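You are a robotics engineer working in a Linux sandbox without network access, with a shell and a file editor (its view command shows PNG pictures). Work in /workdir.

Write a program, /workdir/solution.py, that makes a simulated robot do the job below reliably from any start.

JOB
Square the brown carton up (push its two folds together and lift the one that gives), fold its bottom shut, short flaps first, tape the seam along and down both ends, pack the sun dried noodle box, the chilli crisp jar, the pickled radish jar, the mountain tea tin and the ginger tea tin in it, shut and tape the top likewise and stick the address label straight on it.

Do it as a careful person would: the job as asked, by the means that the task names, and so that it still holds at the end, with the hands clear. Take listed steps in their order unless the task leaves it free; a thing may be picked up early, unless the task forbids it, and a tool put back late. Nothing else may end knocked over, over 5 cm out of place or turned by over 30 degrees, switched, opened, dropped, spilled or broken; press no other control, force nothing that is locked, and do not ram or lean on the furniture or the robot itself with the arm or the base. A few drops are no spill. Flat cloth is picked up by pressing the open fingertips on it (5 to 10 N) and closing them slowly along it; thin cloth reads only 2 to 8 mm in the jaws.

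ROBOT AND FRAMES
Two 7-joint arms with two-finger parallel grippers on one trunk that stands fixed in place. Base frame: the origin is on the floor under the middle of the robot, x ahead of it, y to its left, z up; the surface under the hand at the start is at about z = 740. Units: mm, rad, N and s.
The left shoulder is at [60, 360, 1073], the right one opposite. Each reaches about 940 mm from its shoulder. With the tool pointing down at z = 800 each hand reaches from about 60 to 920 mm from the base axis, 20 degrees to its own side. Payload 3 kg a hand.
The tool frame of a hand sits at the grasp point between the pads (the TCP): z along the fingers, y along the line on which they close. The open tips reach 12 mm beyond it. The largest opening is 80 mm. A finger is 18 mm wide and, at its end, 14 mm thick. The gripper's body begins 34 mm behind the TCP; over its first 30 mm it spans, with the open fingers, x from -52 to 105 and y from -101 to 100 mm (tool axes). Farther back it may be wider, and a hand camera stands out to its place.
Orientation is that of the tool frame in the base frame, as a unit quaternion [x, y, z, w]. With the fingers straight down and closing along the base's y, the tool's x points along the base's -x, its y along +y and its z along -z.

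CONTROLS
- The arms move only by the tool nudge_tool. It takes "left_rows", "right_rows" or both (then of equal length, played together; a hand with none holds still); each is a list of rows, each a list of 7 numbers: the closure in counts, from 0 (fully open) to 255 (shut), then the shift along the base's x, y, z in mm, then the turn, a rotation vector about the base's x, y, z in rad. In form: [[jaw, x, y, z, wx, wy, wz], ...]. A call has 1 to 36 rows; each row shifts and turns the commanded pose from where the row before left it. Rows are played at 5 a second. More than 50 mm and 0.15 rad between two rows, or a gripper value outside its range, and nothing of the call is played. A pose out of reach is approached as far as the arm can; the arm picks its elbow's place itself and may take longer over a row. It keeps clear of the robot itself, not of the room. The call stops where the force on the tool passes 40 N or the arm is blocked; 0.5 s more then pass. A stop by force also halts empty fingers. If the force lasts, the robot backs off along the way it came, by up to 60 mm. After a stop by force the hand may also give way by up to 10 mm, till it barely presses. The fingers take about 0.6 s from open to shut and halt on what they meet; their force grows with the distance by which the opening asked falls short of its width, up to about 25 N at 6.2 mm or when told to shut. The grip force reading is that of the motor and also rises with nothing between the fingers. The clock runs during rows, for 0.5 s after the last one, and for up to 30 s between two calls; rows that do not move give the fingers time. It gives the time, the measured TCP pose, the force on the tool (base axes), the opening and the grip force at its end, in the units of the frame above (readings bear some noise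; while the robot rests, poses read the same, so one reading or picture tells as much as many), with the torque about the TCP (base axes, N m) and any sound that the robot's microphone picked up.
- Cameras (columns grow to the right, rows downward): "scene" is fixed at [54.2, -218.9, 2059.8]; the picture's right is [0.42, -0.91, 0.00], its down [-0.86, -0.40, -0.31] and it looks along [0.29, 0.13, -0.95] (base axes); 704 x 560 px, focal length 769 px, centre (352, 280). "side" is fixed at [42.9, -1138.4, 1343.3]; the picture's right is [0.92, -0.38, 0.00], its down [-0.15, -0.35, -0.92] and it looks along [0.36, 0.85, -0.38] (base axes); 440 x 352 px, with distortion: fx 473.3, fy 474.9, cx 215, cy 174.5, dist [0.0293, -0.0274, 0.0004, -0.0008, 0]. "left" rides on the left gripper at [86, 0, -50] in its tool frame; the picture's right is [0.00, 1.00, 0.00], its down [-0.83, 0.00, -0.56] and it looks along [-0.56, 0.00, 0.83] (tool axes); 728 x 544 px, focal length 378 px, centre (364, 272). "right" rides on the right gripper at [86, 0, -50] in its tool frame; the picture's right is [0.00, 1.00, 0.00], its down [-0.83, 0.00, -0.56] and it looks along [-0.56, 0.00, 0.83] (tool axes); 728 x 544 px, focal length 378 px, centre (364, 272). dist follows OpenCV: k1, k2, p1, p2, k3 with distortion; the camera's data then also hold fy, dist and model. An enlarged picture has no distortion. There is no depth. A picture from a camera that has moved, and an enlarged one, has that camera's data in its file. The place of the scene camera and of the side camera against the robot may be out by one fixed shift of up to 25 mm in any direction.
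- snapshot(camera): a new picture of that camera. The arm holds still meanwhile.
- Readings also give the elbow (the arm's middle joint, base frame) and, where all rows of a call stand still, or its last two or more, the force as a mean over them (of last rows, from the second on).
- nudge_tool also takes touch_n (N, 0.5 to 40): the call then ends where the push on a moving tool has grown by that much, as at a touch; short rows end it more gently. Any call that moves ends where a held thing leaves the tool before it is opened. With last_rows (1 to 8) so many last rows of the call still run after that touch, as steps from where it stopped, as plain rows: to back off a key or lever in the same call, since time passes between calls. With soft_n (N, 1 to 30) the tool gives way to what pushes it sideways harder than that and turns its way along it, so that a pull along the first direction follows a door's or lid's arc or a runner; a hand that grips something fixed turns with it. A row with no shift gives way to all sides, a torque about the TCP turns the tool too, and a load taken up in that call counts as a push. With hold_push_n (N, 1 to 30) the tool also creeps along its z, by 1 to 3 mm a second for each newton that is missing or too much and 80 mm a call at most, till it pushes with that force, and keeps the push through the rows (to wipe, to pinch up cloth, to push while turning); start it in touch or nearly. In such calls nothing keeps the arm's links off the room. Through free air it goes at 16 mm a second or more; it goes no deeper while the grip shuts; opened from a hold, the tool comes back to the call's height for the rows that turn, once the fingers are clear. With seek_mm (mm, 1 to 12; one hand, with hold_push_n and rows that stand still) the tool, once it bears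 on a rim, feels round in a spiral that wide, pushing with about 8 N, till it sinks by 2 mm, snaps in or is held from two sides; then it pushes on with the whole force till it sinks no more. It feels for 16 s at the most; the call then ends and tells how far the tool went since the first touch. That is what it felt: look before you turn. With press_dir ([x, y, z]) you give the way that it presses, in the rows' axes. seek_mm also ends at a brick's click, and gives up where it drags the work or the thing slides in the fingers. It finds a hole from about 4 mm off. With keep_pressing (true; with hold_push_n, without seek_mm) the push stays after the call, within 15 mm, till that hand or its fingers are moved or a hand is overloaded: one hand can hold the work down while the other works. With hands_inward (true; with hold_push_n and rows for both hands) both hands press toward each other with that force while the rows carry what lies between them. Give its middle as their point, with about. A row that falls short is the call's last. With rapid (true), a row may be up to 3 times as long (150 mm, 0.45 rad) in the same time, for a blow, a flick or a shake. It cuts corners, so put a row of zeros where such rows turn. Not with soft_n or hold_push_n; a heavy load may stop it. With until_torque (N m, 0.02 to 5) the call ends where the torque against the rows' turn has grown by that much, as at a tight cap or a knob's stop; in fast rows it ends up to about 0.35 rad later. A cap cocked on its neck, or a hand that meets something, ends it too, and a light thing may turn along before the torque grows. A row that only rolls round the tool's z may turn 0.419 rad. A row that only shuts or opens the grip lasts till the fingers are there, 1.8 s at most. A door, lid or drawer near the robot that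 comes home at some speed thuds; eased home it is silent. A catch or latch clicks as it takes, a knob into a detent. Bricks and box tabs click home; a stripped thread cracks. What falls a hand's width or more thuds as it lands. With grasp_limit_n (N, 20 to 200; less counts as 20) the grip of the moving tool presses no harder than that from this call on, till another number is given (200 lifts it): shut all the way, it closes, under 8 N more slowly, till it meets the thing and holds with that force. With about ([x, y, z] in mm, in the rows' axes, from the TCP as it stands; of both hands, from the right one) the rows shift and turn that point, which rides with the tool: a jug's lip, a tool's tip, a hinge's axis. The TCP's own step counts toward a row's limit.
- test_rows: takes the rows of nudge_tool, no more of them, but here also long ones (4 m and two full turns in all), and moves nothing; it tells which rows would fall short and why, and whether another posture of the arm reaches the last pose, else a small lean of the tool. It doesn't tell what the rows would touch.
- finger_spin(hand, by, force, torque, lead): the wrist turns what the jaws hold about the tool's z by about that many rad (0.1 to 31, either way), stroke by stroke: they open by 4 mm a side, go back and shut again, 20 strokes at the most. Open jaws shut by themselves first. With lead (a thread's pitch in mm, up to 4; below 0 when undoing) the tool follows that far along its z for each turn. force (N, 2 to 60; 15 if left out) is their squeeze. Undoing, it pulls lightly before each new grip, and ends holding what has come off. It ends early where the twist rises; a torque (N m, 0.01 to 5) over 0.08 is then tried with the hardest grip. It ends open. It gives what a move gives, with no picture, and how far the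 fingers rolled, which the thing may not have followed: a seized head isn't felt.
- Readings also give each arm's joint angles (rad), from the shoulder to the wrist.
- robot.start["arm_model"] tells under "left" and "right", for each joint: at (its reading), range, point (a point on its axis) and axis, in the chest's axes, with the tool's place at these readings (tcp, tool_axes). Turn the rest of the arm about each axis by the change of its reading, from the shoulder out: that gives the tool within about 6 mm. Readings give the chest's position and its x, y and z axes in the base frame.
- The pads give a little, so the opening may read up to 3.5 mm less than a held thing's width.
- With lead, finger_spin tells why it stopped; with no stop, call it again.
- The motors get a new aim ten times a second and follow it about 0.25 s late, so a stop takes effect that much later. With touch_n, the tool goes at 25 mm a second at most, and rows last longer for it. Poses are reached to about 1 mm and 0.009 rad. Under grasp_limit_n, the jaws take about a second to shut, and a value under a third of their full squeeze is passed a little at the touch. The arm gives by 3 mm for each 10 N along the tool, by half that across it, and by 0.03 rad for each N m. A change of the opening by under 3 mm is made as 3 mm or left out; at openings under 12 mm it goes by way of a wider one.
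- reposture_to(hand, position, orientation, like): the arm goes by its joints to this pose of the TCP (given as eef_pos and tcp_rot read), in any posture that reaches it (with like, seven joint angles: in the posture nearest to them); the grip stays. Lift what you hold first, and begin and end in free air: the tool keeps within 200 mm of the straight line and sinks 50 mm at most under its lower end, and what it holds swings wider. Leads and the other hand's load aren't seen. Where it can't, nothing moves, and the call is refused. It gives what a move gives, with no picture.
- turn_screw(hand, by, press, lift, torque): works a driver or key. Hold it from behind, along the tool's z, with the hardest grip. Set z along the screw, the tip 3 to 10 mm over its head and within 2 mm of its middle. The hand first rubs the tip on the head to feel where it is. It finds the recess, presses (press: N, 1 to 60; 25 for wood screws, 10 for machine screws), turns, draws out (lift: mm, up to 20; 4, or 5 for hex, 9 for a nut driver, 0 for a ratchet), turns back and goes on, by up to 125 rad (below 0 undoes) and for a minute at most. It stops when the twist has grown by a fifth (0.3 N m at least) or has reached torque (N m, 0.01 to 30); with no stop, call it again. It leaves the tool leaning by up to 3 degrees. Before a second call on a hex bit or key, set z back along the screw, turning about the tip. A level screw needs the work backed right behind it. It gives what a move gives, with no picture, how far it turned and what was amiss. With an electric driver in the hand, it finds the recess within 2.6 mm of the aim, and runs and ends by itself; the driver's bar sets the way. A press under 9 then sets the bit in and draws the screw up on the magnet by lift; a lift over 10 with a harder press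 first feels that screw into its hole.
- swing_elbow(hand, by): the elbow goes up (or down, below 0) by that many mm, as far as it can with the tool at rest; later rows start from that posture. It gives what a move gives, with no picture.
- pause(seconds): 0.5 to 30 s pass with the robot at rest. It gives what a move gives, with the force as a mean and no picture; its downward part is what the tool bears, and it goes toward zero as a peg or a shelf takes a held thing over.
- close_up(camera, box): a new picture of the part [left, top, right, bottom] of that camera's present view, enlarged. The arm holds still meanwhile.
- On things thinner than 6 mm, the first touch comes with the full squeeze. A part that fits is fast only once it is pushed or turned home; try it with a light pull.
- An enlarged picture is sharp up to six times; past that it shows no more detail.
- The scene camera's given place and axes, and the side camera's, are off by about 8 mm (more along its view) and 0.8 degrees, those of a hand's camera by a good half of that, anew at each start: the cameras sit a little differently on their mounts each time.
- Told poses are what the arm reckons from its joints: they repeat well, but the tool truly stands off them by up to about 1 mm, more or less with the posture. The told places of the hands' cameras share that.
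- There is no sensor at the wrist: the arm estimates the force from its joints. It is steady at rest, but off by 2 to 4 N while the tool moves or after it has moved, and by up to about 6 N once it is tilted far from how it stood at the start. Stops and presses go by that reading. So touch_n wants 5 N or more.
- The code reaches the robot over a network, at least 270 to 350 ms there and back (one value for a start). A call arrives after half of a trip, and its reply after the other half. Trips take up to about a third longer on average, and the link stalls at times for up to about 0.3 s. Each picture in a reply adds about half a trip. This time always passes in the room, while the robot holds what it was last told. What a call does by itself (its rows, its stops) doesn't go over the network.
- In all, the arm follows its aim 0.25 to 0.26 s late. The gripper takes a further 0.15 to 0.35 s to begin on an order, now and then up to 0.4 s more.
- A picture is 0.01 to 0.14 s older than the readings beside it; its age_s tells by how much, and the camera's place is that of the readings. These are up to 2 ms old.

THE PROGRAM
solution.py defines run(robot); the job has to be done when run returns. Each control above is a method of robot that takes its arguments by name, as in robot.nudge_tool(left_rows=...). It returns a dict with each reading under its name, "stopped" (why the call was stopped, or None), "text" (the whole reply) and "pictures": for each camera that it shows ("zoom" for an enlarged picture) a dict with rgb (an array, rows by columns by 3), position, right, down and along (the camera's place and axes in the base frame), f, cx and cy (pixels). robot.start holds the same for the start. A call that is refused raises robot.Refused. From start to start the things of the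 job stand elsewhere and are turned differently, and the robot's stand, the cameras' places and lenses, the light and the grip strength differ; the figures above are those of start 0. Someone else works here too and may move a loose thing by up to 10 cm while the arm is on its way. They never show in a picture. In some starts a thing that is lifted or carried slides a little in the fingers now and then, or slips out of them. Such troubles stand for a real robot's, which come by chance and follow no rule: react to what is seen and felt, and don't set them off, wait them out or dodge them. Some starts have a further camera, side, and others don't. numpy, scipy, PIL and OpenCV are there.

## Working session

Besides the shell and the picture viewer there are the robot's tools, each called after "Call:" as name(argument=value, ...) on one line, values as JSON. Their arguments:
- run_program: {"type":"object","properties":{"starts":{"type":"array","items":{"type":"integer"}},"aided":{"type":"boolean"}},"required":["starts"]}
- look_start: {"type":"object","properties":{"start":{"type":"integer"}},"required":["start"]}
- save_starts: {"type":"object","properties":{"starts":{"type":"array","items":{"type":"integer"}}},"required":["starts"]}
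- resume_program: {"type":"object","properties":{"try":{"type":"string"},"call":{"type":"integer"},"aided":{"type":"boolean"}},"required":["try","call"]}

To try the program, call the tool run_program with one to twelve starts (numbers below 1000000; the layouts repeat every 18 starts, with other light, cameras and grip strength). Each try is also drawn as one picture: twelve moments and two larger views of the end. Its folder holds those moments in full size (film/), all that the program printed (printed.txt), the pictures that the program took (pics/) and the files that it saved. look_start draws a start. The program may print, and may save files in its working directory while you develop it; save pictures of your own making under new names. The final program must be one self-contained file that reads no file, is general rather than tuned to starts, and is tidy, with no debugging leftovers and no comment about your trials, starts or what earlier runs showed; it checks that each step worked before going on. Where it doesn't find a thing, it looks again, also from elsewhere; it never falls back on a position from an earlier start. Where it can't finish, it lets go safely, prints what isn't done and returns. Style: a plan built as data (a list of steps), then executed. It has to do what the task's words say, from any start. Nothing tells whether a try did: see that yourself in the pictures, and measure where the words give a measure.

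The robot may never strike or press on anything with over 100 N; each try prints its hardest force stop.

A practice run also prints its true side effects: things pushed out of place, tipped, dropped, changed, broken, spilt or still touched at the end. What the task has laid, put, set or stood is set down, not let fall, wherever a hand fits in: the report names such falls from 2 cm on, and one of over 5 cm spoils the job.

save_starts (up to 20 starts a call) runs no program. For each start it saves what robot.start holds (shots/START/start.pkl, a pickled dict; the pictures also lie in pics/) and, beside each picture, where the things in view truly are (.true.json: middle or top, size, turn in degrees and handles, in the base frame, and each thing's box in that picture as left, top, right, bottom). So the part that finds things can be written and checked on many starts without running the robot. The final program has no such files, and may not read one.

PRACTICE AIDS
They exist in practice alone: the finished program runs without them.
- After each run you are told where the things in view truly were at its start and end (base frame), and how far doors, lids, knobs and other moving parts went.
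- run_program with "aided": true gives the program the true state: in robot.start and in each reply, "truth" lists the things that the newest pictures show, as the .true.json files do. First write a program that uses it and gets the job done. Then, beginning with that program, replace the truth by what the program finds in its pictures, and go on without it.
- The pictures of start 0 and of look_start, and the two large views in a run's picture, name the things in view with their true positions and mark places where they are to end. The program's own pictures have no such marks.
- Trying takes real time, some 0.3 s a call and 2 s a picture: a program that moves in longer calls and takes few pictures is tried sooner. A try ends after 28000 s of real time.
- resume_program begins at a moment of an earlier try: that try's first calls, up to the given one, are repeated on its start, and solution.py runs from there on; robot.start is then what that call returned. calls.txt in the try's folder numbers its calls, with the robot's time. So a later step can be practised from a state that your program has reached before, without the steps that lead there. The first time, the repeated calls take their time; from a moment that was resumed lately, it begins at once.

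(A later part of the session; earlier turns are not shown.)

```bash
cd /workdir && cat src/c_rig.py
```

```text
# ---------------------------------------------------------------- moving

class Move(NamedTuple):
    ways: dict                      # for one or both hands, equally long lists of poses or of (pose, opening)
    step: float = 45                # the longest row
    width: tuple = None             # the openings between which the jaws must then hold something
    sound: str = None               # what must be heard during it
    touch: float = None             # the force at which it ends early
    push: float = None              # the force with which the fingers bear down during it
    wait: float = 0                 # seconds to hold still afterwards
    slack: float = 0                # by how much the arm may fall short of its end
    joints: dict = {}               # the postures in which hands begin, if they have to travel here first


def go(hand, *points, **options):
    return Move({hand: points}, **options)


def both(place, *values, **options):
    """A move of both hands through place(hand, value) for each value."""
    return Move({hand: [place(hand, value) for value in values] for hand in HANDS}, **options)


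def pose_of(point):
    return point[0] if isinstance(point, tuple) else point


def strokes(moves):
    """Equally long lists of the poses through which the moves lead each hand."""
    now = {hand: pose_of(way[0]) for move in moves[::-1] for hand, way in move.ways.items()}
    ways = {hand: [] for move in moves for hand in move.ways}
    for move in moves:
        count = len(next(iter(move.ways.values())))
        for k in range(count - 1, -1, -3)[::-1]:
            now.update({hand: pose_of(way[k]) for hand, way in move.ways.items()})
            for hand in ways:
                ways[hand].append(now[hand])
    return {hand: [pose_of(next(m.ways[hand][0] for m in moves if hand in m.ways))] + way for hand, way in ways.items()}


def sweep(moves, loads={}):
    """Spheres that fill the room through which the moves lead the hands and what they hold."""
    tracks, bodies = {}, {}
    for move in moves:
        for hand, way in move.ways.items():
            for point in way:
                if isinstance(point, tuple) or hand not in bodies:
                    bodies[hand] = np.vstack([HAND_BODY, fingers(point[1] if isinstance(point, tuple) else 0),
                                              *loads.get(hand, ())])
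                tracks.setdefault(hand, []).append(np.c_[apply(pose_of(point), bodies[hand][:, :3]), bodies[hand][:, 3]])
    return np.vstack([np.linspace(a, b, int(np.abs(b - a).max() / 15) + 2)[1:].reshape(-1, 4)
                      for track in tracks.values() for a, b in zip(track[:1] + track, track)])


PARKED = {hand: shift(330, 480 * SIDE[hand], HIGH + 30) @ DOWN for hand in HANDS}
PARKED_JOINTS = vec(0, -0.9, 0, 2.7, 0, 1.4, 0)
WORK = ('table', 'flat', 'carton')


class Rig:
    """The robot, with the poses and openings that its hands were last told."""

    def __init__(self, robot):
        self.robot, self.now = robot, robot.start
        self.arms = {h: Arm(robot.start['arm_model'][h], robot.start['chest position']) for h in HANDS}
        self.aim = {h: self.pose(h) for h in HANDS}
        self.jaws = {h: 80 for h in HANDS}
        self.loads = {}                             # spheres round what a hand holds
        self.busy = None                            # the hand that must stay where it is
        self.things = {'table': [(shift(z=TABLE - 500), (3000, 3000, 510))],       # boxes that the arms avoid
                       'trunk': [(shift(-360), (200, 150, 3000))]
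                       + [(shift(50, 360 * SIDE[h], 640), (85, 85, 300)) for h in HANDS]}

    def pose(self, hand):
        T = shift(*self.now[hand + '_eef_pos'])
        T[:3, :3] = Rotation.from_quat(self.now[hand + '_tcp_rot']).as_matrix()
        return T

    def joints(self, hand):
        return np.array(self.now[hand + '_joint angles'])

    def force(self, hand):
        return np.array(self.now[hand + '_force'])

    def width(self, hand):
        return self.now[hand + '_grip_width']

    def outline(self, hand, joints=None):
        return self.arms[hand].outline(self.joints(hand) if joints is None else joints, self.loads.get(hand, ()))

    def boxes(self, without=()):
        return [box for name, boxes in self.things.items() if name not in without for box in boxes]

    def nudge(self, move):
        """Plays one move. False if it ended at a touch."""
        rows, aim = {h: [] for h in move.ways}, dict(self.aim)
        for points in zip(*move.ways.values()):
            goals = {}
            for hand, point in zip(rows, points):
                goals[hand], self.jaws[hand] = point if isinstance(point, tuple) else (point, self.jaws[hand])
                if move.push:
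                    goals[hand] = shift(z=aim[hand][2, 3] - goals[hand][2, 3]) @ goals[hand]
            n = max(row_count(aim[h], goals[h], move.step, 0.14) for h in rows)
            for hand in rows:
                closure = round(255 * (1 - self.jaws[hand] / 80))
                rows[hand] += [[closure] + (np.concatenate(difference(aim[hand], goals[hand])) / n).tolist()] * n
            aim.update(goals)
        options = {name: force for name, force in (('touch_n', move.touch), ('hold_push_n', move.push)) if force}
        heard, stop = '', None
        for first in range(0, max(map(len, rows.values())), 36):
            self.now = self.robot.nudge_tool(**{h + '_rows': rows[h][first:first + 36] for h in rows}, **options)
            heard += ''.join(line for line in self.now['text'].splitlines() if line.startswith('heard'))
            stop = self.now['stopped'] or next((why for why in ('out of reach', 'other arm') if why in self.now['text']), None)
            if stop:
                break
        self.aim = {h: self.pose(h) for h in HANDS} if stop or move.push else aim
        near = not self.now['stopped'] and all(distance(self.aim[h], aim[h]) < move.slack for h in rows)
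        if stop and not near and not (move.touch and 'as much as was asked' in stop):
            raise Trouble(stop)
        if move.width and not all(move.width[0] < self.width(h) < move.width[1] for h in rows):
            raise Trouble('the jaws do not hold what they should')
        if move.sound and move.sound not in heard:
            raise Trouble('no %s was heard' % move.sound)
        if move.wait:
            self.now = self.robot.pause(seconds=move.wait)
        return not stop

    def rehearse(self, moves):
        """Asks the robot whether its arms can follow the moves from where they are."""
        ways = {hand: [self.aim[hand]] + way for hand, way in strokes(moves).items()}
        while len(next(iter(ways.values()))) > 37:
            detours = [[distance(a, b) + distance(b, c) - distance(a, c) for a, b, c in zip(way, way[1:], way[2:])]
                       for way in ways.values()]
            for way in ways.values():
                del way[1 + np.argmin(np.sum(detours, axis=0))]
        return self.robot.test_rows(**{hand + '_rows': [[0, *np.concatenate(difference(a, b)).tolist()] for a, b in zip(way, way[1:])]
                                      for hand, way in ways.items()})

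    def rise(self, hand):
        if self.aim[hand][2, 3] < HIGH - 60:
            self.nudge(go(hand, raised(self.aim[hand])))

    def route(self, hand, goal, other):
        """A way through free air to these joint angles, past the other arm's outline: (score, joint angles on it)."""
        arm, here = self.arms[hand], self.joints(hand)
        for spread, count in ((0, 1), (0.35, 60), (0.7, 200)):
            via = (here + goal) / 2 + np.random.default_rng(0).normal(0, spread, (count, 7))
            via = np.clip(via, *(arm.limits + [0.15, -0.15]).T)
            paths = np.concatenate([np.linspace(here, via, 9, axis=1)[:, 1:], np.linspace(via, goal, 9, axis=1)[:, 1:]], 1)
            room = np.minimum(self.room(hand, paths[:, :-1], True), arm_room(self.outline(hand, paths[:, :-1]), other).min(1))
            score = np.minimum(room, 0.6) - 0.02 * np.abs(np.diff(paths, axis=1)).sum((1, 2)) + 0.02 * np.abs(goal - here).sum()
            if score.max() > 0.45:
                break
        return score.max(), paths[np.argmax(score)]

    def travel(self, hand, pose, goal):
        """Goes to the pose, which the joint angles `goal` reach, in hops that keep the arm on a clear route."""
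        score, path = self.route(hand, goal, self.outline(OTHER[hand]))
        if score < 0:
            raise OutOfReach('no clear way for the %s arm' % hand)
        for k, joints in enumerate(path):
            last = k == len(path) - 1
            corner = k == 7 and not np.allclose(2 * joints, path[6] + path[8])
            if last or corner or np.abs(path[k + 1] - self.joints(hand)).max() > 0.9:
                place, R = (pose[:3, 3], pose[:3, :3]) if last else self.arms[hand].forward(joints)[:2]
                try:
                    self.now = self.robot.reposture_to(hand=hand, position=place.tolist(), like=joints.tolist(),
                                                       orientation=Rotation.from_matrix(R).as_quat().tolist())
                except self.robot.Refused as refusal:
                    if last:
                        raise OutOfReach(str(refusal))
                self.aim[hand] = self.pose(hand)
                if self.now['stopped']:
                    raise Trouble(self.now['stopped'])

    def park(self, hand):
        self.rise(hand)
        if np.linalg.norm(difference(self.aim[hand], PARKED[hand])[0]) > 10:
            self.travel(hand, PARKED[hand], self.arms[hand].solve(PARKED_JOINTS[None], PARKED[hand], 20)[0][0])

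    def room(self, hand, paths, carried=False):
        """A score for the room that joint paths leave between the things and the links, or the whole arm."""
        centres, radii = self.outline(hand, paths)
        count = None if carried else LINK_BEADS
        gaps = np.min([box_distance(box, centres[..., :count, :], radii[:count]).min(1) for box in self.boxes()], axis=0)
        return (gaps / np.where(np.arange(gaps.shape[1]) < LINK_BEADS, 100, 60)).min(1)

    def postures(self, hand, stroke):
        """The best few distinct joint paths along the stroke, and their scores: over 0 is feasible, 0.6 is easy."""
        arm = self.arms[hand]
        paths, margin = arm.follow(np.vstack([self.joints(hand), arm.seeds(39 * (hand != self.busy))]), np.array(stroke))
        twist = 0.03 * np.abs(paths[..., [0, 2]]).max(1).sum(1) + 0.015 * np.abs(paths[..., 4]).max(1)
        good = np.argsort(-margin)[:max(1, (margin > 0).sum())]
        paths, score = paths[good], np.minimum(margin[good], 0.6)
        score = np.minimum(score, self.room(hand, paths)) + 0.05 - twist[good]
        keep = []
        for i in np.argsort(-score):
            if len(keep) < 6 and all(np.abs(paths[i, 0] - paths[k, 0]).max() > 0.3 for k in keep):
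                keep.append(i)
        return paths[keep], score[keep]

    def rate(self, moves, touching=WORK, floor=-np.inf):
        """The score of the moves and the joint angles to begin them with. Gives up on scores under `floor`."""
        clear, options = (gap(self.boxes(touching), sweep(moves, self.loads)) - 2) / 40, {}
        if clear <= floor:
            return clear, None
        for hand, stroke in filled(strokes(moves), 70, 0.3).items():
            paths, scores = options[hand] = self.postures(hand, stroke)
            if scores[0] <= floor:
                return scores[0], None
        if len(options) == 1:
            if OTHER[hand] == self.busy:
                scores = np.minimum(scores, arm_room(self.outline(hand, paths), self.outline(self.busy)).min(1))
            return min(clear, scores.max()), {hand: paths[np.argmax(scores), 0]}
        first = list(takewhile(lambda move: list(move.ways) == list(moves[0].ways)[:1], moves))
        alone = len(*filled(strokes(first), 70, 0.3).values()) - 1 if first else 0
        (left, left_scores), (right, right_scores) = options['left'], options['right']
        room = arm_room(self.outline('left', left[:, None, alone::2]), self.outline('right', right[None, :, alone::2]))
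        room, scores = room.min(-1), np.minimum.outer(left_scores, right_scores)
        score = np.minimum(scores, room)
        i, k = np.unravel_index(np.argmax(score + 0.05 * (room + np.add.outer(left_scores, right_scores))), score.shape)
        return min(clear, score[i, k]), {'left': left[i, 0], 'right': right[k, 0]}

    def choose(self, variants, touching=WORK, floor=-np.inf, enough=0.35):
        """Of several lists of moves, the best one: (score, index, joint angles)."""
        best = floor, None, None
        for index, moves in enumerate(variants):
            score, joints = self.rate(moves, touching, best[0])
            if score > best[0]:
                best = score, index, joints
            if best[0] >= enough:
                break
        return best

    def prepare(self, variants, touching=WORK):
        """The best variant's index and moves. The first move of each hand tells the posture to travel into."""
        _, index, joints = self.choose(variants, touching, 0)
        if index is None:
            raise OutOfReach('the arms cannot reach their work')
        joints.pop(self.busy, None)
        return index, [move._replace(joints={h: joints.pop(h) for h in move.ways if h in joints}) for move in variants[index]]

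    def play(self, moves):
        waiting = {hand for move in moves for hand in move.joints}
        for move in moves:
            for hand, joints in move.joints.items():
                other = OTHER[hand]
                self.rise(hand)
                if other != self.busy and (other in waiting or all(other not in m.ways for m in moves)):
                    self.park(other)
                self.travel(hand, pose_of(move.ways[hand][0]), joints)
                waiting.remove(hand)
            self.nudge(move)

    def perform(self, variants, touching=WORK):
        self.play(self.prepare(variants, touching)[1])
```

```bash
cd /workdir && cat src/d_eye.py
```

```text
# ---------------------------------------------------------------- seeing

def block(low, high):
    """The corners of a box."""
    return np.array([(x, y, z) for x in (low[0], high[0]) for y in (low[1], high[1]) for z in (low[2], high[2])], float)


def drum(radius, low, high):
    return np.array([(*np.multiply(radius, cos_sin(a)), z) for a in range(0, 360, 15) for z in (low, high)])


def ramp(values, zero, one):
    return np.clip((values - zero) / (one - zero), 0, 1)


def tint(red, yellow, spread):
    """How near a pixel's tone (redness, yellowness, brightness; the table's is 0) comes to this colour."""
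    return lambda tone: ramp(np.hypot(tone[..., 0] - red, tone[..., 1] - yellow), spread * 1.5, spread * 0.5)


def either(*colours):
    return lambda tone: np.max([colour(tone) for colour in colours], axis=0)


class View:
    """A picture of a hand's camera, taken with the jaws open."""

    def __init__(self, hand, picture):
        self.hand, self.focal, self.centre = hand, picture['f'], vec(picture['cx'] - 0.5, picture['cy'] - 0.5)
        self.pose = shift(*picture['position'])
        self.pose[:3, :3] = np.column_stack([picture['right'], picture['down'], picture['along']])
        red, green, blue = np.log(cv2.GaussianBlur(np.float32(picture['rgb']), (0, 0), 0.7) + 4).transpose(2, 0, 1)
        tone = np.dstack([red - green, green - blue, green])
        rows, columns = np.indices(green.shape)
        self.open = np.float32((rows < self.centre[1] + 0.27 * self.focal) | (abs(columns - self.centre[0]) < 0.32 * self.focal))
        grey = tone[(np.abs(tone[..., :2]).max(-1) < 0.14) & (green > 4.4) & (self.open > 0)]
        grey = grey[grey[:, :2].sum(1) < np.percentile(grey[:, :2].sum(1), 70)] if len(grey) > 99 else vec(0, 0, 5)[None]
        self.tone = tone - np.float32(np.median(grey, axis=0))

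    def project(self, points, mount):
        """`mount` is how the camera sits off its told place: a shift and a rotation vector in degrees."""
        seen = apply(np.linalg.inv(self.pose), points) - mount[:3]
        seen = seen - np.cross(np.radians(mount[3:]), seen)
        return self.centre + self.focal * seen[..., :2] / np.maximum(seen[..., 2:], 20)


def sample(image, pixels):
    return cv2.remap(image, np.float32(np.clip(pixels, -9, 9999)), None, cv2.INTER_LINEAR)


def outline_points(parts):
    """Points on the outline of convex parts in a picture: weights on their corners, and outward normals."""
    corners, cover = np.vstack(parts), np.zeros((1400, 1600), np.uint8)
    weights, normals, first = [], [], 0
    for part in parts:
        hull = cv2.convexHull(np.float32(part), returnPoints=False).ravel() + first
        cv2.fillConvexPoly(cover, np.int32(np.round((corners[hull] + 400) * 8)), 1, shift=3)
        for a, b in zip(hull, np.roll(hull, -1)):
            edge = corners[b] - corners[a]
            count = int(np.clip(np.linalg.norm(edge) / 4 + 0.5, 0, 200))
            for share in (np.arange(count) + 0.5) / max(count, 1):
                weights.append(np.bincount([a, b], [1 - share, share], len(corners)))
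                normals.append(unit([edge[1], -edge[0]]))
        first += len(part)
    weights, normals = np.reshape(weights, (-1, len(corners))), np.reshape(normals, (-1, 2))
    column, row = np.clip(np.int32(weights @ corners + 2.5 * normals + 400.5), 0, [1599, 1399]).T
    return weights[cover[row, column] == 0], normals[cover[row, column] == 0]


class Sight(NamedTuple):
    values: np.ndarray              # x, y, yaw and what else the shape takes
    support: float                  # the share of the outline at which the pictures show an edge

    @property
    def pose(self):
        return stand(*self.values[:3])


class Eyes:
    """Finds things in the pictures of the hands' cameras."""

    def __init__(self):
        self.mount = {hand: np.zeros(6) for hand in HANDS}

    def chart(self, views, colour, height, frame, size, cell):
        """A grid about the frame on a level plane; for each point its share of the colour and whether it is seen."""
        xs, ys = [np.arange(-half, half + 1, cell) for half in size]
        points = apply(frame, np.stack(np.broadcast_arrays(xs[:, None], ys[None], height), -1))
        total = count = 0
        for view in views:
            pixels = view.project(points, self.mount[view.hand])
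            seen = sample(view.open, pixels)
            total, count = total + seen * sample(np.float32(colour(view.tone)), pixels), count + seen
        return points, np.dstack([total / np.maximum(count, 0.5), np.minimum(count, 1)])

    def spot(self, views, colour, height, patches, rims, frame, size, yaws, cell=3, allowed=None):
        """Where level patches show most of the colour and their rims least: (x, y, yaw, contrast)."""
        def stencil(polygons, yaw):
            mask = np.zeros((2 * reach + 1,) * 2, np.float32)
            for polygon in polygons:
                hull = cv2.convexHull(np.float32(apply(turn(Z, yaw), polygon)[:, 1::-1] / cell + reach))
                cv2.fillConvexPoly(mask, np.int32(hull * 8), 1, shift=3)
            return mask

        def mean(mask):
            sums = cv2.filter2D(chart, -1, mask / mask.sum(), borderType=cv2.BORDER_CONSTANT)
            return sums[..., 0] / (sums[..., 1] + 0.04)

        points, chart = self.chart(views, colour, height, frame, size, cell)
        reach, best = int(np.linalg.norm(np.vstack(rims)[:, :2], axis=1).max() / cell) + 1, []
        barred = 0 if allowed is None else 2 * ~allowed(points)
        for yaw in yaws:
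            inside = stencil(patches, yaw)
            match = mean(inside) - mean(stencil(rims, yaw) * (1 - inside)) - barred
            k = np.unravel_index(match.argmax(), match.shape)
            best.append((*points[k][:2], yaw_of(frame) + yaw, match[k]))
        return vec(*max(best, key=lambda found: found[3]))

    def fit(self, views, colour, shape, guess, doubt, reaches=(10, 6, 4, 2.5, 2.5), calibrate=False):
        """Moves the outline of shape(*further values), stood at x, y and yaw, onto the edges of the colour."""
        def corners(state, view):
            parts = apply(stand(*state[:3]), np.vstack(shape(*state[3:n])))
            return view.project(parts, state[n:].reshape(2, 6)[HANDS.index(view.hand)])

        n, maps = len(guess), [np.float32(colour(view.tone)) for view in views]
        state = prior = np.concatenate([guess, *self.mount.values()])
        doubt = np.r_[doubt, [4, 4, 4, 0.45, 0.45, 0.45] * 2][:n + 12 * calibrate]
        cuts = np.cumsum([len(part) for part in shape(*guess[3:])])[:-1]
        for reach in reaches:
            slopes, offsets, strengths, whole = [], [], [], 0
            for view, image in zip(views, maps):
                here = corners(state, view)
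                weights, normals = outline_points(np.split(here, cuts))
                steps = np.arange(-reach - 2.5, reach + 2.6, 0.5)
                across = (weights @ here)[:, None] + steps[:, None] * normals[:, None]
                seen = sample(view.open, across).min(1) > 0.9 if len(across) else []
                if np.any(seen):
                    whole = max(whole, len(seen))
                    drop = cv2.filter2D(sample(image, across[seen]), -1, vec(1, 1, 1, 1, 1, 0, -1, -1, -1, -1, -1)[None] / 5)
                    best = np.argmax(drop[:, 5:-5] * (1 - 0.3 * np.abs(steps[5:-5]) / reach), axis=1) + 5
                    moved = [corners(state + 0.1 * step, view) - here for step in np.eye(len(state))[:len(doubt)]]
                    slopes.append(np.einsum('pc,kcd,pd->pk', weights[seen], moved, normals[seen], optimize=True) / 0.1)
                    offsets.append(steps[best])
                    strengths.append(drop[np.arange(len(best)), best])
            if not slopes:
                return Sight(state[:n], 0)
            slopes, offsets, strengths = np.vstack(slopes), np.concatenate(offsets), np.concatenate(strengths)
            change, drift = np.zeros(len(doubt)), (state - prior)[:len(doubt)]
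            for scale in (reach, reach / 2, reach / 3, reach / 3):
                weighted = slopes.T * ramp(strengths, 0.2, 0.5) / (1 + ((offsets - slopes @ change) / scale) ** 2) / 4
                change = np.linalg.solve(weighted @ slopes + np.diag(doubt ** -2.0), weighted @ offsets - drift / doubt ** 2)
            state = state + np.r_[change, np.zeros(len(state) - len(doubt))]
        self.mount = dict(zip(HANDS, state[n:].reshape(2, 6)))
        shown = (strengths > 0.3) & (np.abs(offsets - slopes @ change) < 1.6)
        return Sight(state[:n], shown.sum() / max(len(shown), 0.8 * whole))


# ---------------------------------------------------------------- the things, as the cameras see them

def band(channel, zero, one):
    """A colour that grows with a mix of redness, yellowness and brightness."""
    return lambda tone: ramp(tone @ np.float32(channel), zero, one)


def all_of(*colours):
    return lambda tone: np.prod([colour(tone) for colour in colours], axis=0)


def solid(colour):
    """The colour with the gaps in its print filled."""
    return lambda tone: cv2.morphologyEx(np.float32(colour(tone)), cv2.MORPH_CLOSE, np.ones((21, 21)))


REDNESS, YELLOWNESS, BRIGHTNESS = np.eye(3)
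BROWN = tint(0.23, 0.32, 0.17)
RED = all_of(band(REDNESS, 0.35, 0.65), band((-0.15, 1, 0), 0.2, 0.08))
GREEN = band(REDNESS, -0.1, -0.3)
ORANGE = all_of(band(REDNESS, 0.42, 0.55), band(YELLOWNESS, 0.3, 0.45))
GOLD = all_of(band(REDNESS, 0.4, 0.3), band(REDNESS, -0.15, -0.05), either(
    band(YELLOWNESS, 0.4, 0.55), all_of(band(BRIGHTNESS, 0.3, 0.45), band(YELLOWNESS, 0.08, 0.18))))
BLUE = all_of(band((1, 1, 0), -0.25, -0.5), band(YELLOWNESS, -0.08, -0.2))
WHITE = all_of(band(BRIGHTNESS, 0, 0.3), tint(0, 0, 0.12))
GREY = all_of(band(BRIGHTNESS, -0.9, -0.6), tint(0, 0, 0.17))
WARM = band((1, 1, 0), 0.02, 0.09)


class Kind(NamedTuple):
    colour: object
    parts: list                     # convex bodies that show the colour, in the thing's frame on the table
    period: float                   # the turn after which it looks the same
    size: np.ndarray = None         # half sizes
    mark: object = None             # a colour that tells it from other things, if its own does not


TIN = [block((-21.7, -21.7, 0), (21.7, 21.7, 68))], 90, vec(23.5, 23.5, 34)
JAR = Kind(GOLD, [drum(23, 55, 64)], 10, vec(25, 25, 32))
KINDS = {
    'noodle box': Kind(either(BLUE, tint(0.06, 0.17, 0.09)), [block((-57, -21, 2), (57, 21, 40))], 180, vec(58, 22, 20),
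                       solid(BLUE)),
    'chilli jar': JAR, 'radish jar': JAR, 'mountain tin': Kind(GREEN, *TIN), 'ginger tin': Kind(ORANGE, *TIN),
    'gun': Kind(RED, [drum(36.2, 54, 55), block((-187.6, -36.3, 15), (-60.4, -18.3, 44))], 360),
    'label': Kind(WHITE, [block((-50, -31, 75), (50, 31, 75.5))], 180),
    'flat': Kind(BROWN, [np.array([(x, y, z) for x in (-118, 118) for y, z in
                                   ((168.4, 3), (168.4, 4), (30, 10), (-167.2, 13.5), (-167.2, 3))])], 180)}
GOODS = tuple(KINDS)[:5]
ROOM = stand(600, -100, 0), (480, 560)              # where the work may lie: frame and half sizes


def find(eyes, views, name, frame=ROOM[0], size=ROOM[1], allowed=None):
    """Seeks a thing in a part of the table. Of the yaws that look the same it gets the one nearest to the frame's."""
    kind = KINDS[name]
    tops = [part[part[:, 2] > part[:, 2].max() - 11] for part in kind.parts]
    rims = [top + 9 * np.sign(top - top.mean(0)) for top in tops]
    yaws = np.arange(-kind.period / 2, kind.period / 2, 10 if kind.period <= 90 else 5) if kind.period > 10 else [0]
    guess = eyes.spot(views, kind.mark or kind.colour, np.mean([top[:, 2].mean() for top in tops]), tops, rims,
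                      frame, size, yaws, 4 if name in ('flat', 'gun') else 3, allowed)
    best, doubt = Sight(guess[:3], 0), (20, 20, 10 if len(yaws) > 1 else 0.01)
    for offset in (0, 0, 0), (15, 0, 0), (-15, 0, 0), (0, 15, 0), (0, -15, 0), (0, 0, 15), (0, 0, -15):
        if guess[3] > 0.2 and best.support < 0.5 and abs(offset[2]) < kind.period:
            sight = eyes.fit(views, kind.colour, lambda: kind.parts, guess[:3] + offset, doubt, (12, 8, 5, 3, 2.5, 2.5))
            if sight.support > best.support and (allowed is None or allowed(sight.pose[:3, 3])):
                best = sight
    return best


def find_table(eyes, views, flat):
    """Its frame, in the middle of the near edge with x across that edge, and half its width."""
    def slab(half, near=0, far=140):
        return block((near, -half, -3), (far, half, 0))

    guess = eyes.spot(views, either(GREY, BROWN), 0, [slab(365)], [slab(405, -40)], flat, (600, 640), range(-45, 46, 3), 8,
                      lambda points: np.linalg.norm(points - flat[:3, 3], axis=-1) < 330)
    return eyes.fit(views, GREY, lambda half: [slab(half, 0, 3000)], np.r_[guess[:3], 365], (30, 30, 10, 20), (20, 12, 6, 3))


def find_leaflet(eyes, views, table):
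    """The middle of its foot, with x away from the robot."""
    guess = eyes.spot(views, all_of(WARM, GREY), 0, [block((0, -210, 0), (25, 210, 0))], [block((-20, -240, 0), (25, 240, 0))],
                      table @ shift(420), (130, 400), (-2, 0, 2), 3,
                      lambda points: (np.abs(apply(np.linalg.inv(table), points) - (420, -30, 0)) < 90).all(-1))
    plate = np.array([(x, y, z) for x, z in ((3, 0), (14, 30)) for y in (-210, 210)], float)
    return eyes.fit(views, WARM, lambda: [plate], guess[:3], (10, 20, 1), (6, 4, 2.5))


HINGES = [(turn(Z, 90) @ shift(102, 0, 44), 68), (turn(Z, -90) @ shift(102, 0, 44), 68),
          (shift(72, 0, 48), 98), (turn(Z, 180) @ shift(72, 0, 48), 98)]


def standing_boxes(height, *flaps):
    """A carton whose frame is that high over the table, with its left, right, far and near flaps leaning outward."""
    return [(shift(z=height / 2 + 23), (74, 104, height / 2 + 23))] + [
        (shift(z=height) @ hinge @ turn(Y, angle) @ shift(z=35.5), (2, half, 35.5)) for (hinge, half), angle in zip(HINGES, flaps)]


def standing_parts(height):
    return lambda *flaps: [apply(pose, block(-vec(*half), half)) for pose, half in standing_boxes(height, *flaps)]


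def lying_parts(shut):
    """A carton on its side, with its far end shut or open. Its upper wall lies `skew` to the left of the lower."""
    def shape(skew):
        shear = np.array([X, Y, (0, skew / 147, math.sqrt(max(1 - (skew / 140) ** 2, 0.01)))])
        return [part @ shear - skew / 2 * Y for part in parts]

    parts = [block((-46, -103.5, 0), (46, 103.5, 147)), block((-118, -98, 0), (52 if shut else 118, 98, 147)),
             block((-115, -103.5, 8), (46 if shut else 115, 103.5, 139))]
    return shape


def find_carton(eyes, views, shape, guess, doubt):
    """Seeks the carton where it is expected, then all round that place."""
    best = eyes.fit(views, BROWN, shape, guess, doubt, (16, 10, 6, 4, 2.5, 2.5))
    if best.support < 0.6:
        body = shape(*guess[3:])[0]
        rough = eyes.spot(views, BROWN, body[:, 2].mean(), [body], [body + 50 * np.sign(body)], stand(*guess[:3]),
                          (330, 330), [0], 6)
        for yaw in (0, 20, -20, 40, -40):
            start = np.r_[rough[:2], guess[2] + yaw, guess[3:]]
            sight = eyes.fit(views, BROWN, shape, start, doubt, (40, 30, 20, 14, 10, 6, 4, 2.5, 2.5))
            best = sight if sight.support > best.support else best
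    return best
```

```bash
cd /workdir && cat src/e_carton.py
```

```text
# ---------------------------------------------------------------- moves on the carton. Its frame has the origin in
# the middle of the walls, x across the seam and away from the robot, y along the seam, z toward the flaps at hand

BOTTOM_UP, UPRIGHT = TABLE + 119, TABLE + 50        # height of that origin
LID = 52                                            # outer face of the shut flaps
ACROSS = axes(-Z, Y)                                # fingers down, closing across the seam
CARD = (1.5, 8)                                     # what the jaws read on a flap


def placed(frame, moves):
    """The moves, given in the frame's axes, in those of the base."""
    def place(point):
        return (frame @ point[0], point[1]) if isinstance(point, tuple) else frame @ point
    return [move._replace(ways={h: [place(p) for p in way] for h, way in move.ways.items()}) for move in moves]


def from_above(moves):
    """The moves, with each hand coming down from the travelling height and going up to it again."""
    ways, out = strokes(moves), []
    for move in moves:
        fresh = {h: [raised(ways[h][0])] for h in move.ways if all(h not in m.ways for m in out)}
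        out += [Move(fresh), move] if fresh else [move]
    return out + [go(hand, raised(way[-1])) for hand, way in ways.items()]


def clear_of_table(carton, foot, head, gap):
    """The carton's pose, moved up or down till its lowest edge is `gap` over the table."""
    lowest = min(apply(carton, (x, 0, z))[2] for x in (-74, 74) for z in (-foot, head))
    return shift(z=TABLE + gap - lowest) @ carton


def square_up(flat):
    """The hands push the flat's two folds together and lift the right one; then the right hand hooks over it and
    bends the walls well past upright, so that they spring back square. Angles are those of the short walls."""
    def left_fold(angle):
        return flat @ shift(0, 170 - 100 * (cos_sin(40)[0] - cos_sin(np.clip(angle, 40, 90))[0]))

    def right_fold(angle, inward, down):
        c, s = cos_sin(angle)
        return vec(0, -200 - 140 * c - 4 * s + inward, 4 + 140 * s - down)

    def stop(angle, press):
        (c, s), tilt = cos_sin(angle), np.interp(angle, (15, 55), (0, 12))
        pose = touch((0, 0, np.interp(angle, (30, 60), (2, 5)) + 16 * cos_sin(tilt)[1]), turn(X, -tilt) @ ACROSS, (-8, 0, 12))
        knuckles = apply(pose, [(-52, 0, -42), (-52, 0, -80)]) - 4 * Z
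        return left_fold(angle) @ shift(0, max(4 * s, *(4 - knuckles @ (0, s, c)) / s) - press) @ pose

    def prise(hand, stage):
        angle, press = stage[:2]
        pose = stop(angle, press) if hand == 'left' else left_fold(angle) @ touch(
            right_fold(angle, press, np.interp(angle, (2, 60), (7, 10))), ACROSS, (8, 0, 12))
        return shift(z=sum(stage[2:])) @ pose, 0

    def hook(angle, inward, down=1):
        return left_fold(angle) @ touch(right_fold(angle, inward, down - 4), turn(X, 15) @ DOWN, (0, -30, -4))

    def opening(hand, angle):
        press = np.interp(angle, (12, 27), (4, 2))
        return stop(angle, press) if hand == 'left' else hook(angle, press, np.interp(angle, (88, 102), (1, 5)))

    return from_above([
        both(prise, (2, -7, 80)), both(prise, (2, -7), step=15), both(prise, (2, 9.5), step=1.5),
        both(prise, *[(a, np.interp(a, (6, 14, 25), (9.5, 4.5, 2.5))) for a in range(3, 41)]),
        go('right', prise('right', (40, -4)), prise('right', (20, -14)), prise('right', (20, -14, 90)), step=10),
        go('right', (hook(12, -12, -70), 64), hook(12, -12, -10), hook(12, -12), step=20),
        both(opening, *range(12, 103, 3), step=10),
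        go('left', stop(102, -15), step=5), go('left', shift(z=150) @ stop(102, -30)),
        go('right', *[hook(a, 0, 5) for a in range(104, 125, 2)], step=10),
        go('right', *[hook(a, 0, 4) for a in np.arange(124.5, 138, 0.5)], touch=8, wait=6),
        go('right', *[hook(a, 0, np.interp(a, (75, 95, 125), (-10, 0, 3))) for a in range(125, 74, -5)], step=10),
        go('right', hook(75, -40, -70), step=20)])


def stand_up(lying, goal, hand, camera):
    """Takes the lying carton by its upper long flap and stands it at the goal with that flap up."""
    foot, pitch = goal[2, 3] - TABLE, 35

    def rolled(angle):
        return lying @ shift(-74, 0, -foot) @ turn(Y, angle) @ shift(74, 0, foot)

    def on_flap(carton, skew=0):
        return carton @ shift(72, 0, 100) @ turn(Y, skew) @ axes(-Z, camera * Y)

    start, end = on_flap(lying, pitch), on_flap(goal)
    lift = [(on_flap(rolled(a), pitch - a), 7 + 28 * math.tan(math.radians(pitch - a))) for a in range(0, pitch + 1, 5)]
    carry = [on_flap(clear_of_table(blend(rolled(pitch), goal, s), foot, 119, 14)) for s in np.linspace(0, 1, 9)]
    return from_above([go(hand, (shift(*lying[:3, 2] * 55) @ start, 80), step=30), go(hand, start, step=30),
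                       go(hand, lift[0]), go(hand, *lift[1:], step=8), go(hand, (lift[-1][0], 0), width=CARD),
                       go(hand, *carry, step=20, width=CARD), go(hand, end, step=4), go(hand, (end, 40))])


def squeezed(start, way, across, opening):
    """Both hands press the sides of their fingers on the ends of the carton at `start` and lead it along the way."""
    def at_end(hand, frame, room, lift=0):
        return shift(z=lift) @ frame @ shift(across, SIDE[hand] * (114 + room), 33) @ axes(-Z, SIDE[hand] * Y)

    return from_above([both(lambda hand, lift: (at_end(hand, start, 18, lift), opening), 90),
                       both(lambda hand, room: at_end(hand, start, room), 18, step=15),
                       both(lambda hand, room: at_end(hand, start, room), -3.5, step=4),
                       both(lambda hand, frame: at_end(hand, frame, -3.5), *way, step=8),
                       both(lambda hand, room: at_end(hand, way[-1], room), 45, step=8)])


def carry(carton, goal):
    return squeezed(carton, [shift(z=14) @ blend(carton, goal, s) for s in np.linspace(0, 1, 9)] + [goal], 0, 70)


def tip_over(carton, lying, roll=66):
    """The hands roll the bottom-up carton most of the way; then its edge drags on the table and it turns in the grip."""
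    def leaning(angle):
        return lying @ turn(Y, 180) @ shift(74, 0, -48) @ turn(Y, angle - 90) @ shift(-74, 0, 48)

    def slipped(angle):
        return leaning(angle) @ shift(-52, 0, 33) @ turn(Y, roll - angle) @ shift(52, 0, -33)

    ahead = shift(*lying[:3, 2] * 50) @ leaning(roll)
    way = [clear_of_table(blend(carton, ahead, s), 119, LID, 10) for s in np.linspace(0, 1, 13)]
    return squeezed(carton, way + [slipped(a) for a in np.linspace(roll, 90, 7)], -52, 0)


def fold_short_flap(carton, hand, side, peak=108):
    """The shut fingers take a short flap by its free edge and crease it past the flat."""
    def on_edge(angle, press):
        c, s = cos_sin(angle)
        return shift(-28, side * (102 - 71 * s + 4 * c), 56 + 71 * c + 4 * s - press) @ DOWN

    return from_above(placed(carton, [
        go(hand, (on_edge(0, -7), 0)), go(hand, on_edge(0, 3.5), step=3),
        go(hand, *[on_edge(a, 3.5) for a in np.linspace(0, peak, 19)[1:]], step=8, wait=8),
        go(hand, *[on_edge(a, 0) for a in np.linspace(peak, 45, 6)[1:]], on_edge(45, -70), step=20)]))


def bend_flaps(carton, first, last, far=None, splay=0, wait=0):
    """Both hands push the short flaps, or the long ones with the hand `far` on the far one, from one angle to
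    another. Angles count outward from upright. The hands lean away from each other by `splay`."""
    def on_flap(hand, stage):
        angle, lift = stage
        flap = turn(Z, 90 * SIDE[hand]) @ shift(102, 0, 44) if far is None else turn(Z, 180 * (hand != far)) @ shift(72, 0, 48)
        (c, s), lean = cos_sin(angle), max(0, 14 - 0.1 * angle)
        on_edge = push * (angle - lean) < 0
        place = (71 if on_edge else 60) * vec(s, 0, c) - 2 * push * vec(c, 0, -s) + lift * Z
        corner = 8 * push * np.sign(cos_sin(angle - lean)[0]), 0, 0 if on_edge else 12
        return carton @ flap @ touch(place, turn(Y, lean) @ turn(X, -splay * SIDE[far or hand]) @ axes(-Z, X), corner), 0

    push = np.sign(last - first)
    start, release = first - 12 * push, last - 30 * push
    return from_above([both(on_flap, (start, 60)), both(on_flap, (start, 0), step=20),
                       both(on_flap, *[(a, 0) for a in np.linspace(start, last, 25)[1:]], step=10, wait=wait),
                       both(on_flap, *[(a, 0) for a in np.linspace(last, release, 6)[1:]], (release, 110), step=15)])


def fold_long_flaps(carton, hand, pitch=0):
    """This hand rolls each long flap in by its end while the other holds down what is folded."""
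    holder, end = OTHER[hand], SIDE[hand]

    def pinch(side, angle, out=0):
        c, s = cos_sin(pitch)
        return (shift(70 * side, 0, 48) @ turn(Y, -angle * side) @ shift(2 * side, end * (91 + out), 54)
                @ axes(vec(0, -end * c, -s), Z))

    def roll(side):
        return [go(hand, (pinch(side, 0, 70), 50), step=30), go(hand, pinch(side, 0), step=20),
                go(hand, (pinch(side, 0), 0), width=CARD), go(hand, *[pinch(side, a) for a in np.linspace(5, 60, 12)])]

    def leave(side):
        return [go(hand, (pinch(side, 60), 12)), go(hand, pinch(side, 60, 70), step=15)]

    def on_far_flap(height):
        return touch((36, -60 * end, LID + height), turn(Y, 25) @ DOWN, (-8, 0, 12))

    def on_short_flaps(height):
        return shift(-38, 0, 56 + height) @ DOWN

    def on_both(height):
        return shift(0, -70 * end, 60 + height) @ axes(-Z, -end * Y)

    return from_above(placed(carton, [
        go(holder, (on_short_flaps(60), 80)), go(holder, on_short_flaps(0), step=10), *roll(1),
        go(holder, on_short_flaps(104)), go(holder, (on_far_flap(95), 0), on_far_flap(40)),
        go(holder, on_far_flap(21), step=8), *leave(1), go(holder, on_far_flap(-1), step=6), *roll(-1),
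        go(holder, (on_far_flap(75), 50), step=30), go(holder, on_both(75), on_both(55), step=30),
        go(holder, on_both(30), step=8), *leave(-1), go(holder, on_both(2), step=6), go(holder, on_both(75), step=15)]))


DROOP = 19                                          # the tape gun sags till its handle lies on the hand's camera
GUN_IN_HAND = turn(Y, DROOP)                        # gun axes: x toward the handle's tail, z toward the plate
GRASP = 75.0                                        # from the roll's middle to the jaws, along the handle
HANDLE = (17, 30)
ROLLER = vec(-103 - GRASP, -34.4, 0)
GUN_BODY = np.array(beads((121, 0, 0), (-2, 0, 0), 19, 6) + beads((-142, -15, -12), (-172, -28, -12), 19, 2)
                    + beads((-142, -15, 12), (-172, -28, 12), 19, 2)
                    + [[30 * math.cos(a) - GRASP, 30 * math.sin(a) + 27, 0, 34] for a in np.arange(6) * math.pi / 3])
GUN_BODY[:, :3] = apply(GUN_IN_HAND, GUN_BODY[:, :3])


def gun_pose(along, height, slope):
    """The roller's axis `along` the pull, which runs toward -y; the handle rises at `slope` over the pull."""
    c, s = cos_sin(slope)
    return touch((0, -along, height), axes(-X, vec(0, -c, s)), ROLLER) @ np.linalg.inv(GUN_IN_HAND)


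def holder_pose(along, height, aside=0):
    """One open finger on each long flap; as `aside` goes to 1 the hand turns and leans toward the robot."""
    return shift(0, -along, LID + height) @ turn(Z, 40 * aside) @ turn(X, -25 * aside) @ ACROSS @ shift(-8, 0, -12)


def gun_grasp(gun, lean, above=0):
    """`gun` has its origin under the roll's middle and its x toward the roller."""
    return gun @ shift(-GRASP, -27.3, 29 + above) @ DOWN @ turn(Y, -lean)


def take_gun(gun, lean):
    grasp = gun_grasp(gun, lean)
    return from_above([go('right', (gun_grasp(gun, lean, 150), 80)),
                       go('right', (gun_grasp(gun, lean, 70), 50)), go('right', grasp, step=15),
                       go('right', (grasp, 0), width=HANDLE), go('right', gun_grasp(gun, lean, 100), step=10, width=HANDLE)])


def put_gun(gun, lean):
    """The sagging roller end meets the table first; the gun then levels itself in the jaws as they go down."""
    grasp = gun_grasp(gun, lean, 0.5)
    return from_above([go('right', gun_grasp(gun, lean, 110), step=20), go('right', grasp, step=6),
                       go('right', (grasp, 50)), go('right', gun_grasp(gun, lean, 70), step=15)])


def hold_lid(carton):
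    """The left hand presses both long flaps shut and leans out of the gun's way."""
    return placed(carton, [
        go('left', (holder_pose(62, 150), 64)), go('left', holder_pose(62, 55)), go('left', holder_pose(62, 5), step=8),
        go('left', (holder_pose(62, 5), 50), *[holder_pose(62, 5 - 6 * s, s) for s in (0.25, 0.5, 0.75, 1)], step=8),
        go('left', holder_pose(62, -5, 1), step=8)])


def lay_tape(carton, first, last):
    """Up one end, along the seam and down the other end, with the handle at slopes from `first` to `last`."""
    def gun(*points, step=4, sound=None):
        return go('right', *[gun_pose(*point) for point in points], step=step, sound=sound)

    def holder(along, height, back=0):
        return shift(-back) @ holder_pose(along, height, 1)

    return placed(carton, [
        gun((-135, 100, 105), step=45), gun((-135, 40, first), (-124, 6, first), step=20),
        gun((-108, 6, first), (-104, 42, first), step=3, sound='rip'), gun((-121, 44, first), (-121, 68, 105), step=8),
        gun((-96, 68, 95), (-93, 60, 95), (-84, 60, 95)),
        go('left', holder(62, 30), step=10), go('left', holder(40, 38, 130), step=25, slack=35),
        go('left', holder(-20, 50, 150), step=25, slack=35),
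        gun((0, 60, 85), (80, 60, 72), step=8, sound='rip'),
        go('left', holder(-65, 35, 100), holder(-65, 25), step=25), go('left', holder(-65, -5), step=6),
        gun((102, 60, 70), (124, 61, 65)), gun((124, 58, last), (122, 42, last), step=15),
        gun((111, 42, last), (108, 6, last), step=3, sound='rip'), gun((112, 5, 40), (112, 5, 54), step=8, sound='snap'),
        gun((140, 5, 45), (160, 130, 65), step=20), go('left', holder(-65, 60), step=15)])


# ---------------------------------------------------------------- moves on the goods

def drag(hand, start, end, spread):
    """The fingertips bear down on a thing's top, at the pose `start`, and slide it over the table."""
    way = [blend(start, end, share) for share in np.linspace(0, 1, 5)]
    return from_above([go(hand, (shift(z=80) @ start, 80)), go(hand, (shift(z=2) @ start, spread), step=15),
                       go(hand, *[start] * 8, push=6), go(hand, *way, step=5, push=6), go(hand, shift(z=60) @ end, step=15)])


def pick(hand, grasp, width):
    return [go(hand, (shift(z=110) @ grasp, 80)), go(hand, (shift(z=50) @ grasp, width + 13), step=30),
            go(hand, grasp, step=10), go(hand, (grasp, 0), width=(width - 7, width + 4))]


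def transfer(hand, grasp, width, out, height, release):
    """Picks up a thing of that width, draws it `out`, carries it with the TCP at that height and sets it down."""
    free = shift(*out, 3) @ grasp
    return from_above(pick(hand, grasp, width) + [
        go(hand, free, step=4),
        go(hand, raised(free, height), raised(release, height), shift(z=14) @ release, step=20, width=(width - 7, width + 4)),
        go(hand, shift(z=-1) @ release, step=2, touch=7), go(hand, (release, width + 7)),
        go(hand, shift(z=60) @ release, step=15)])
```

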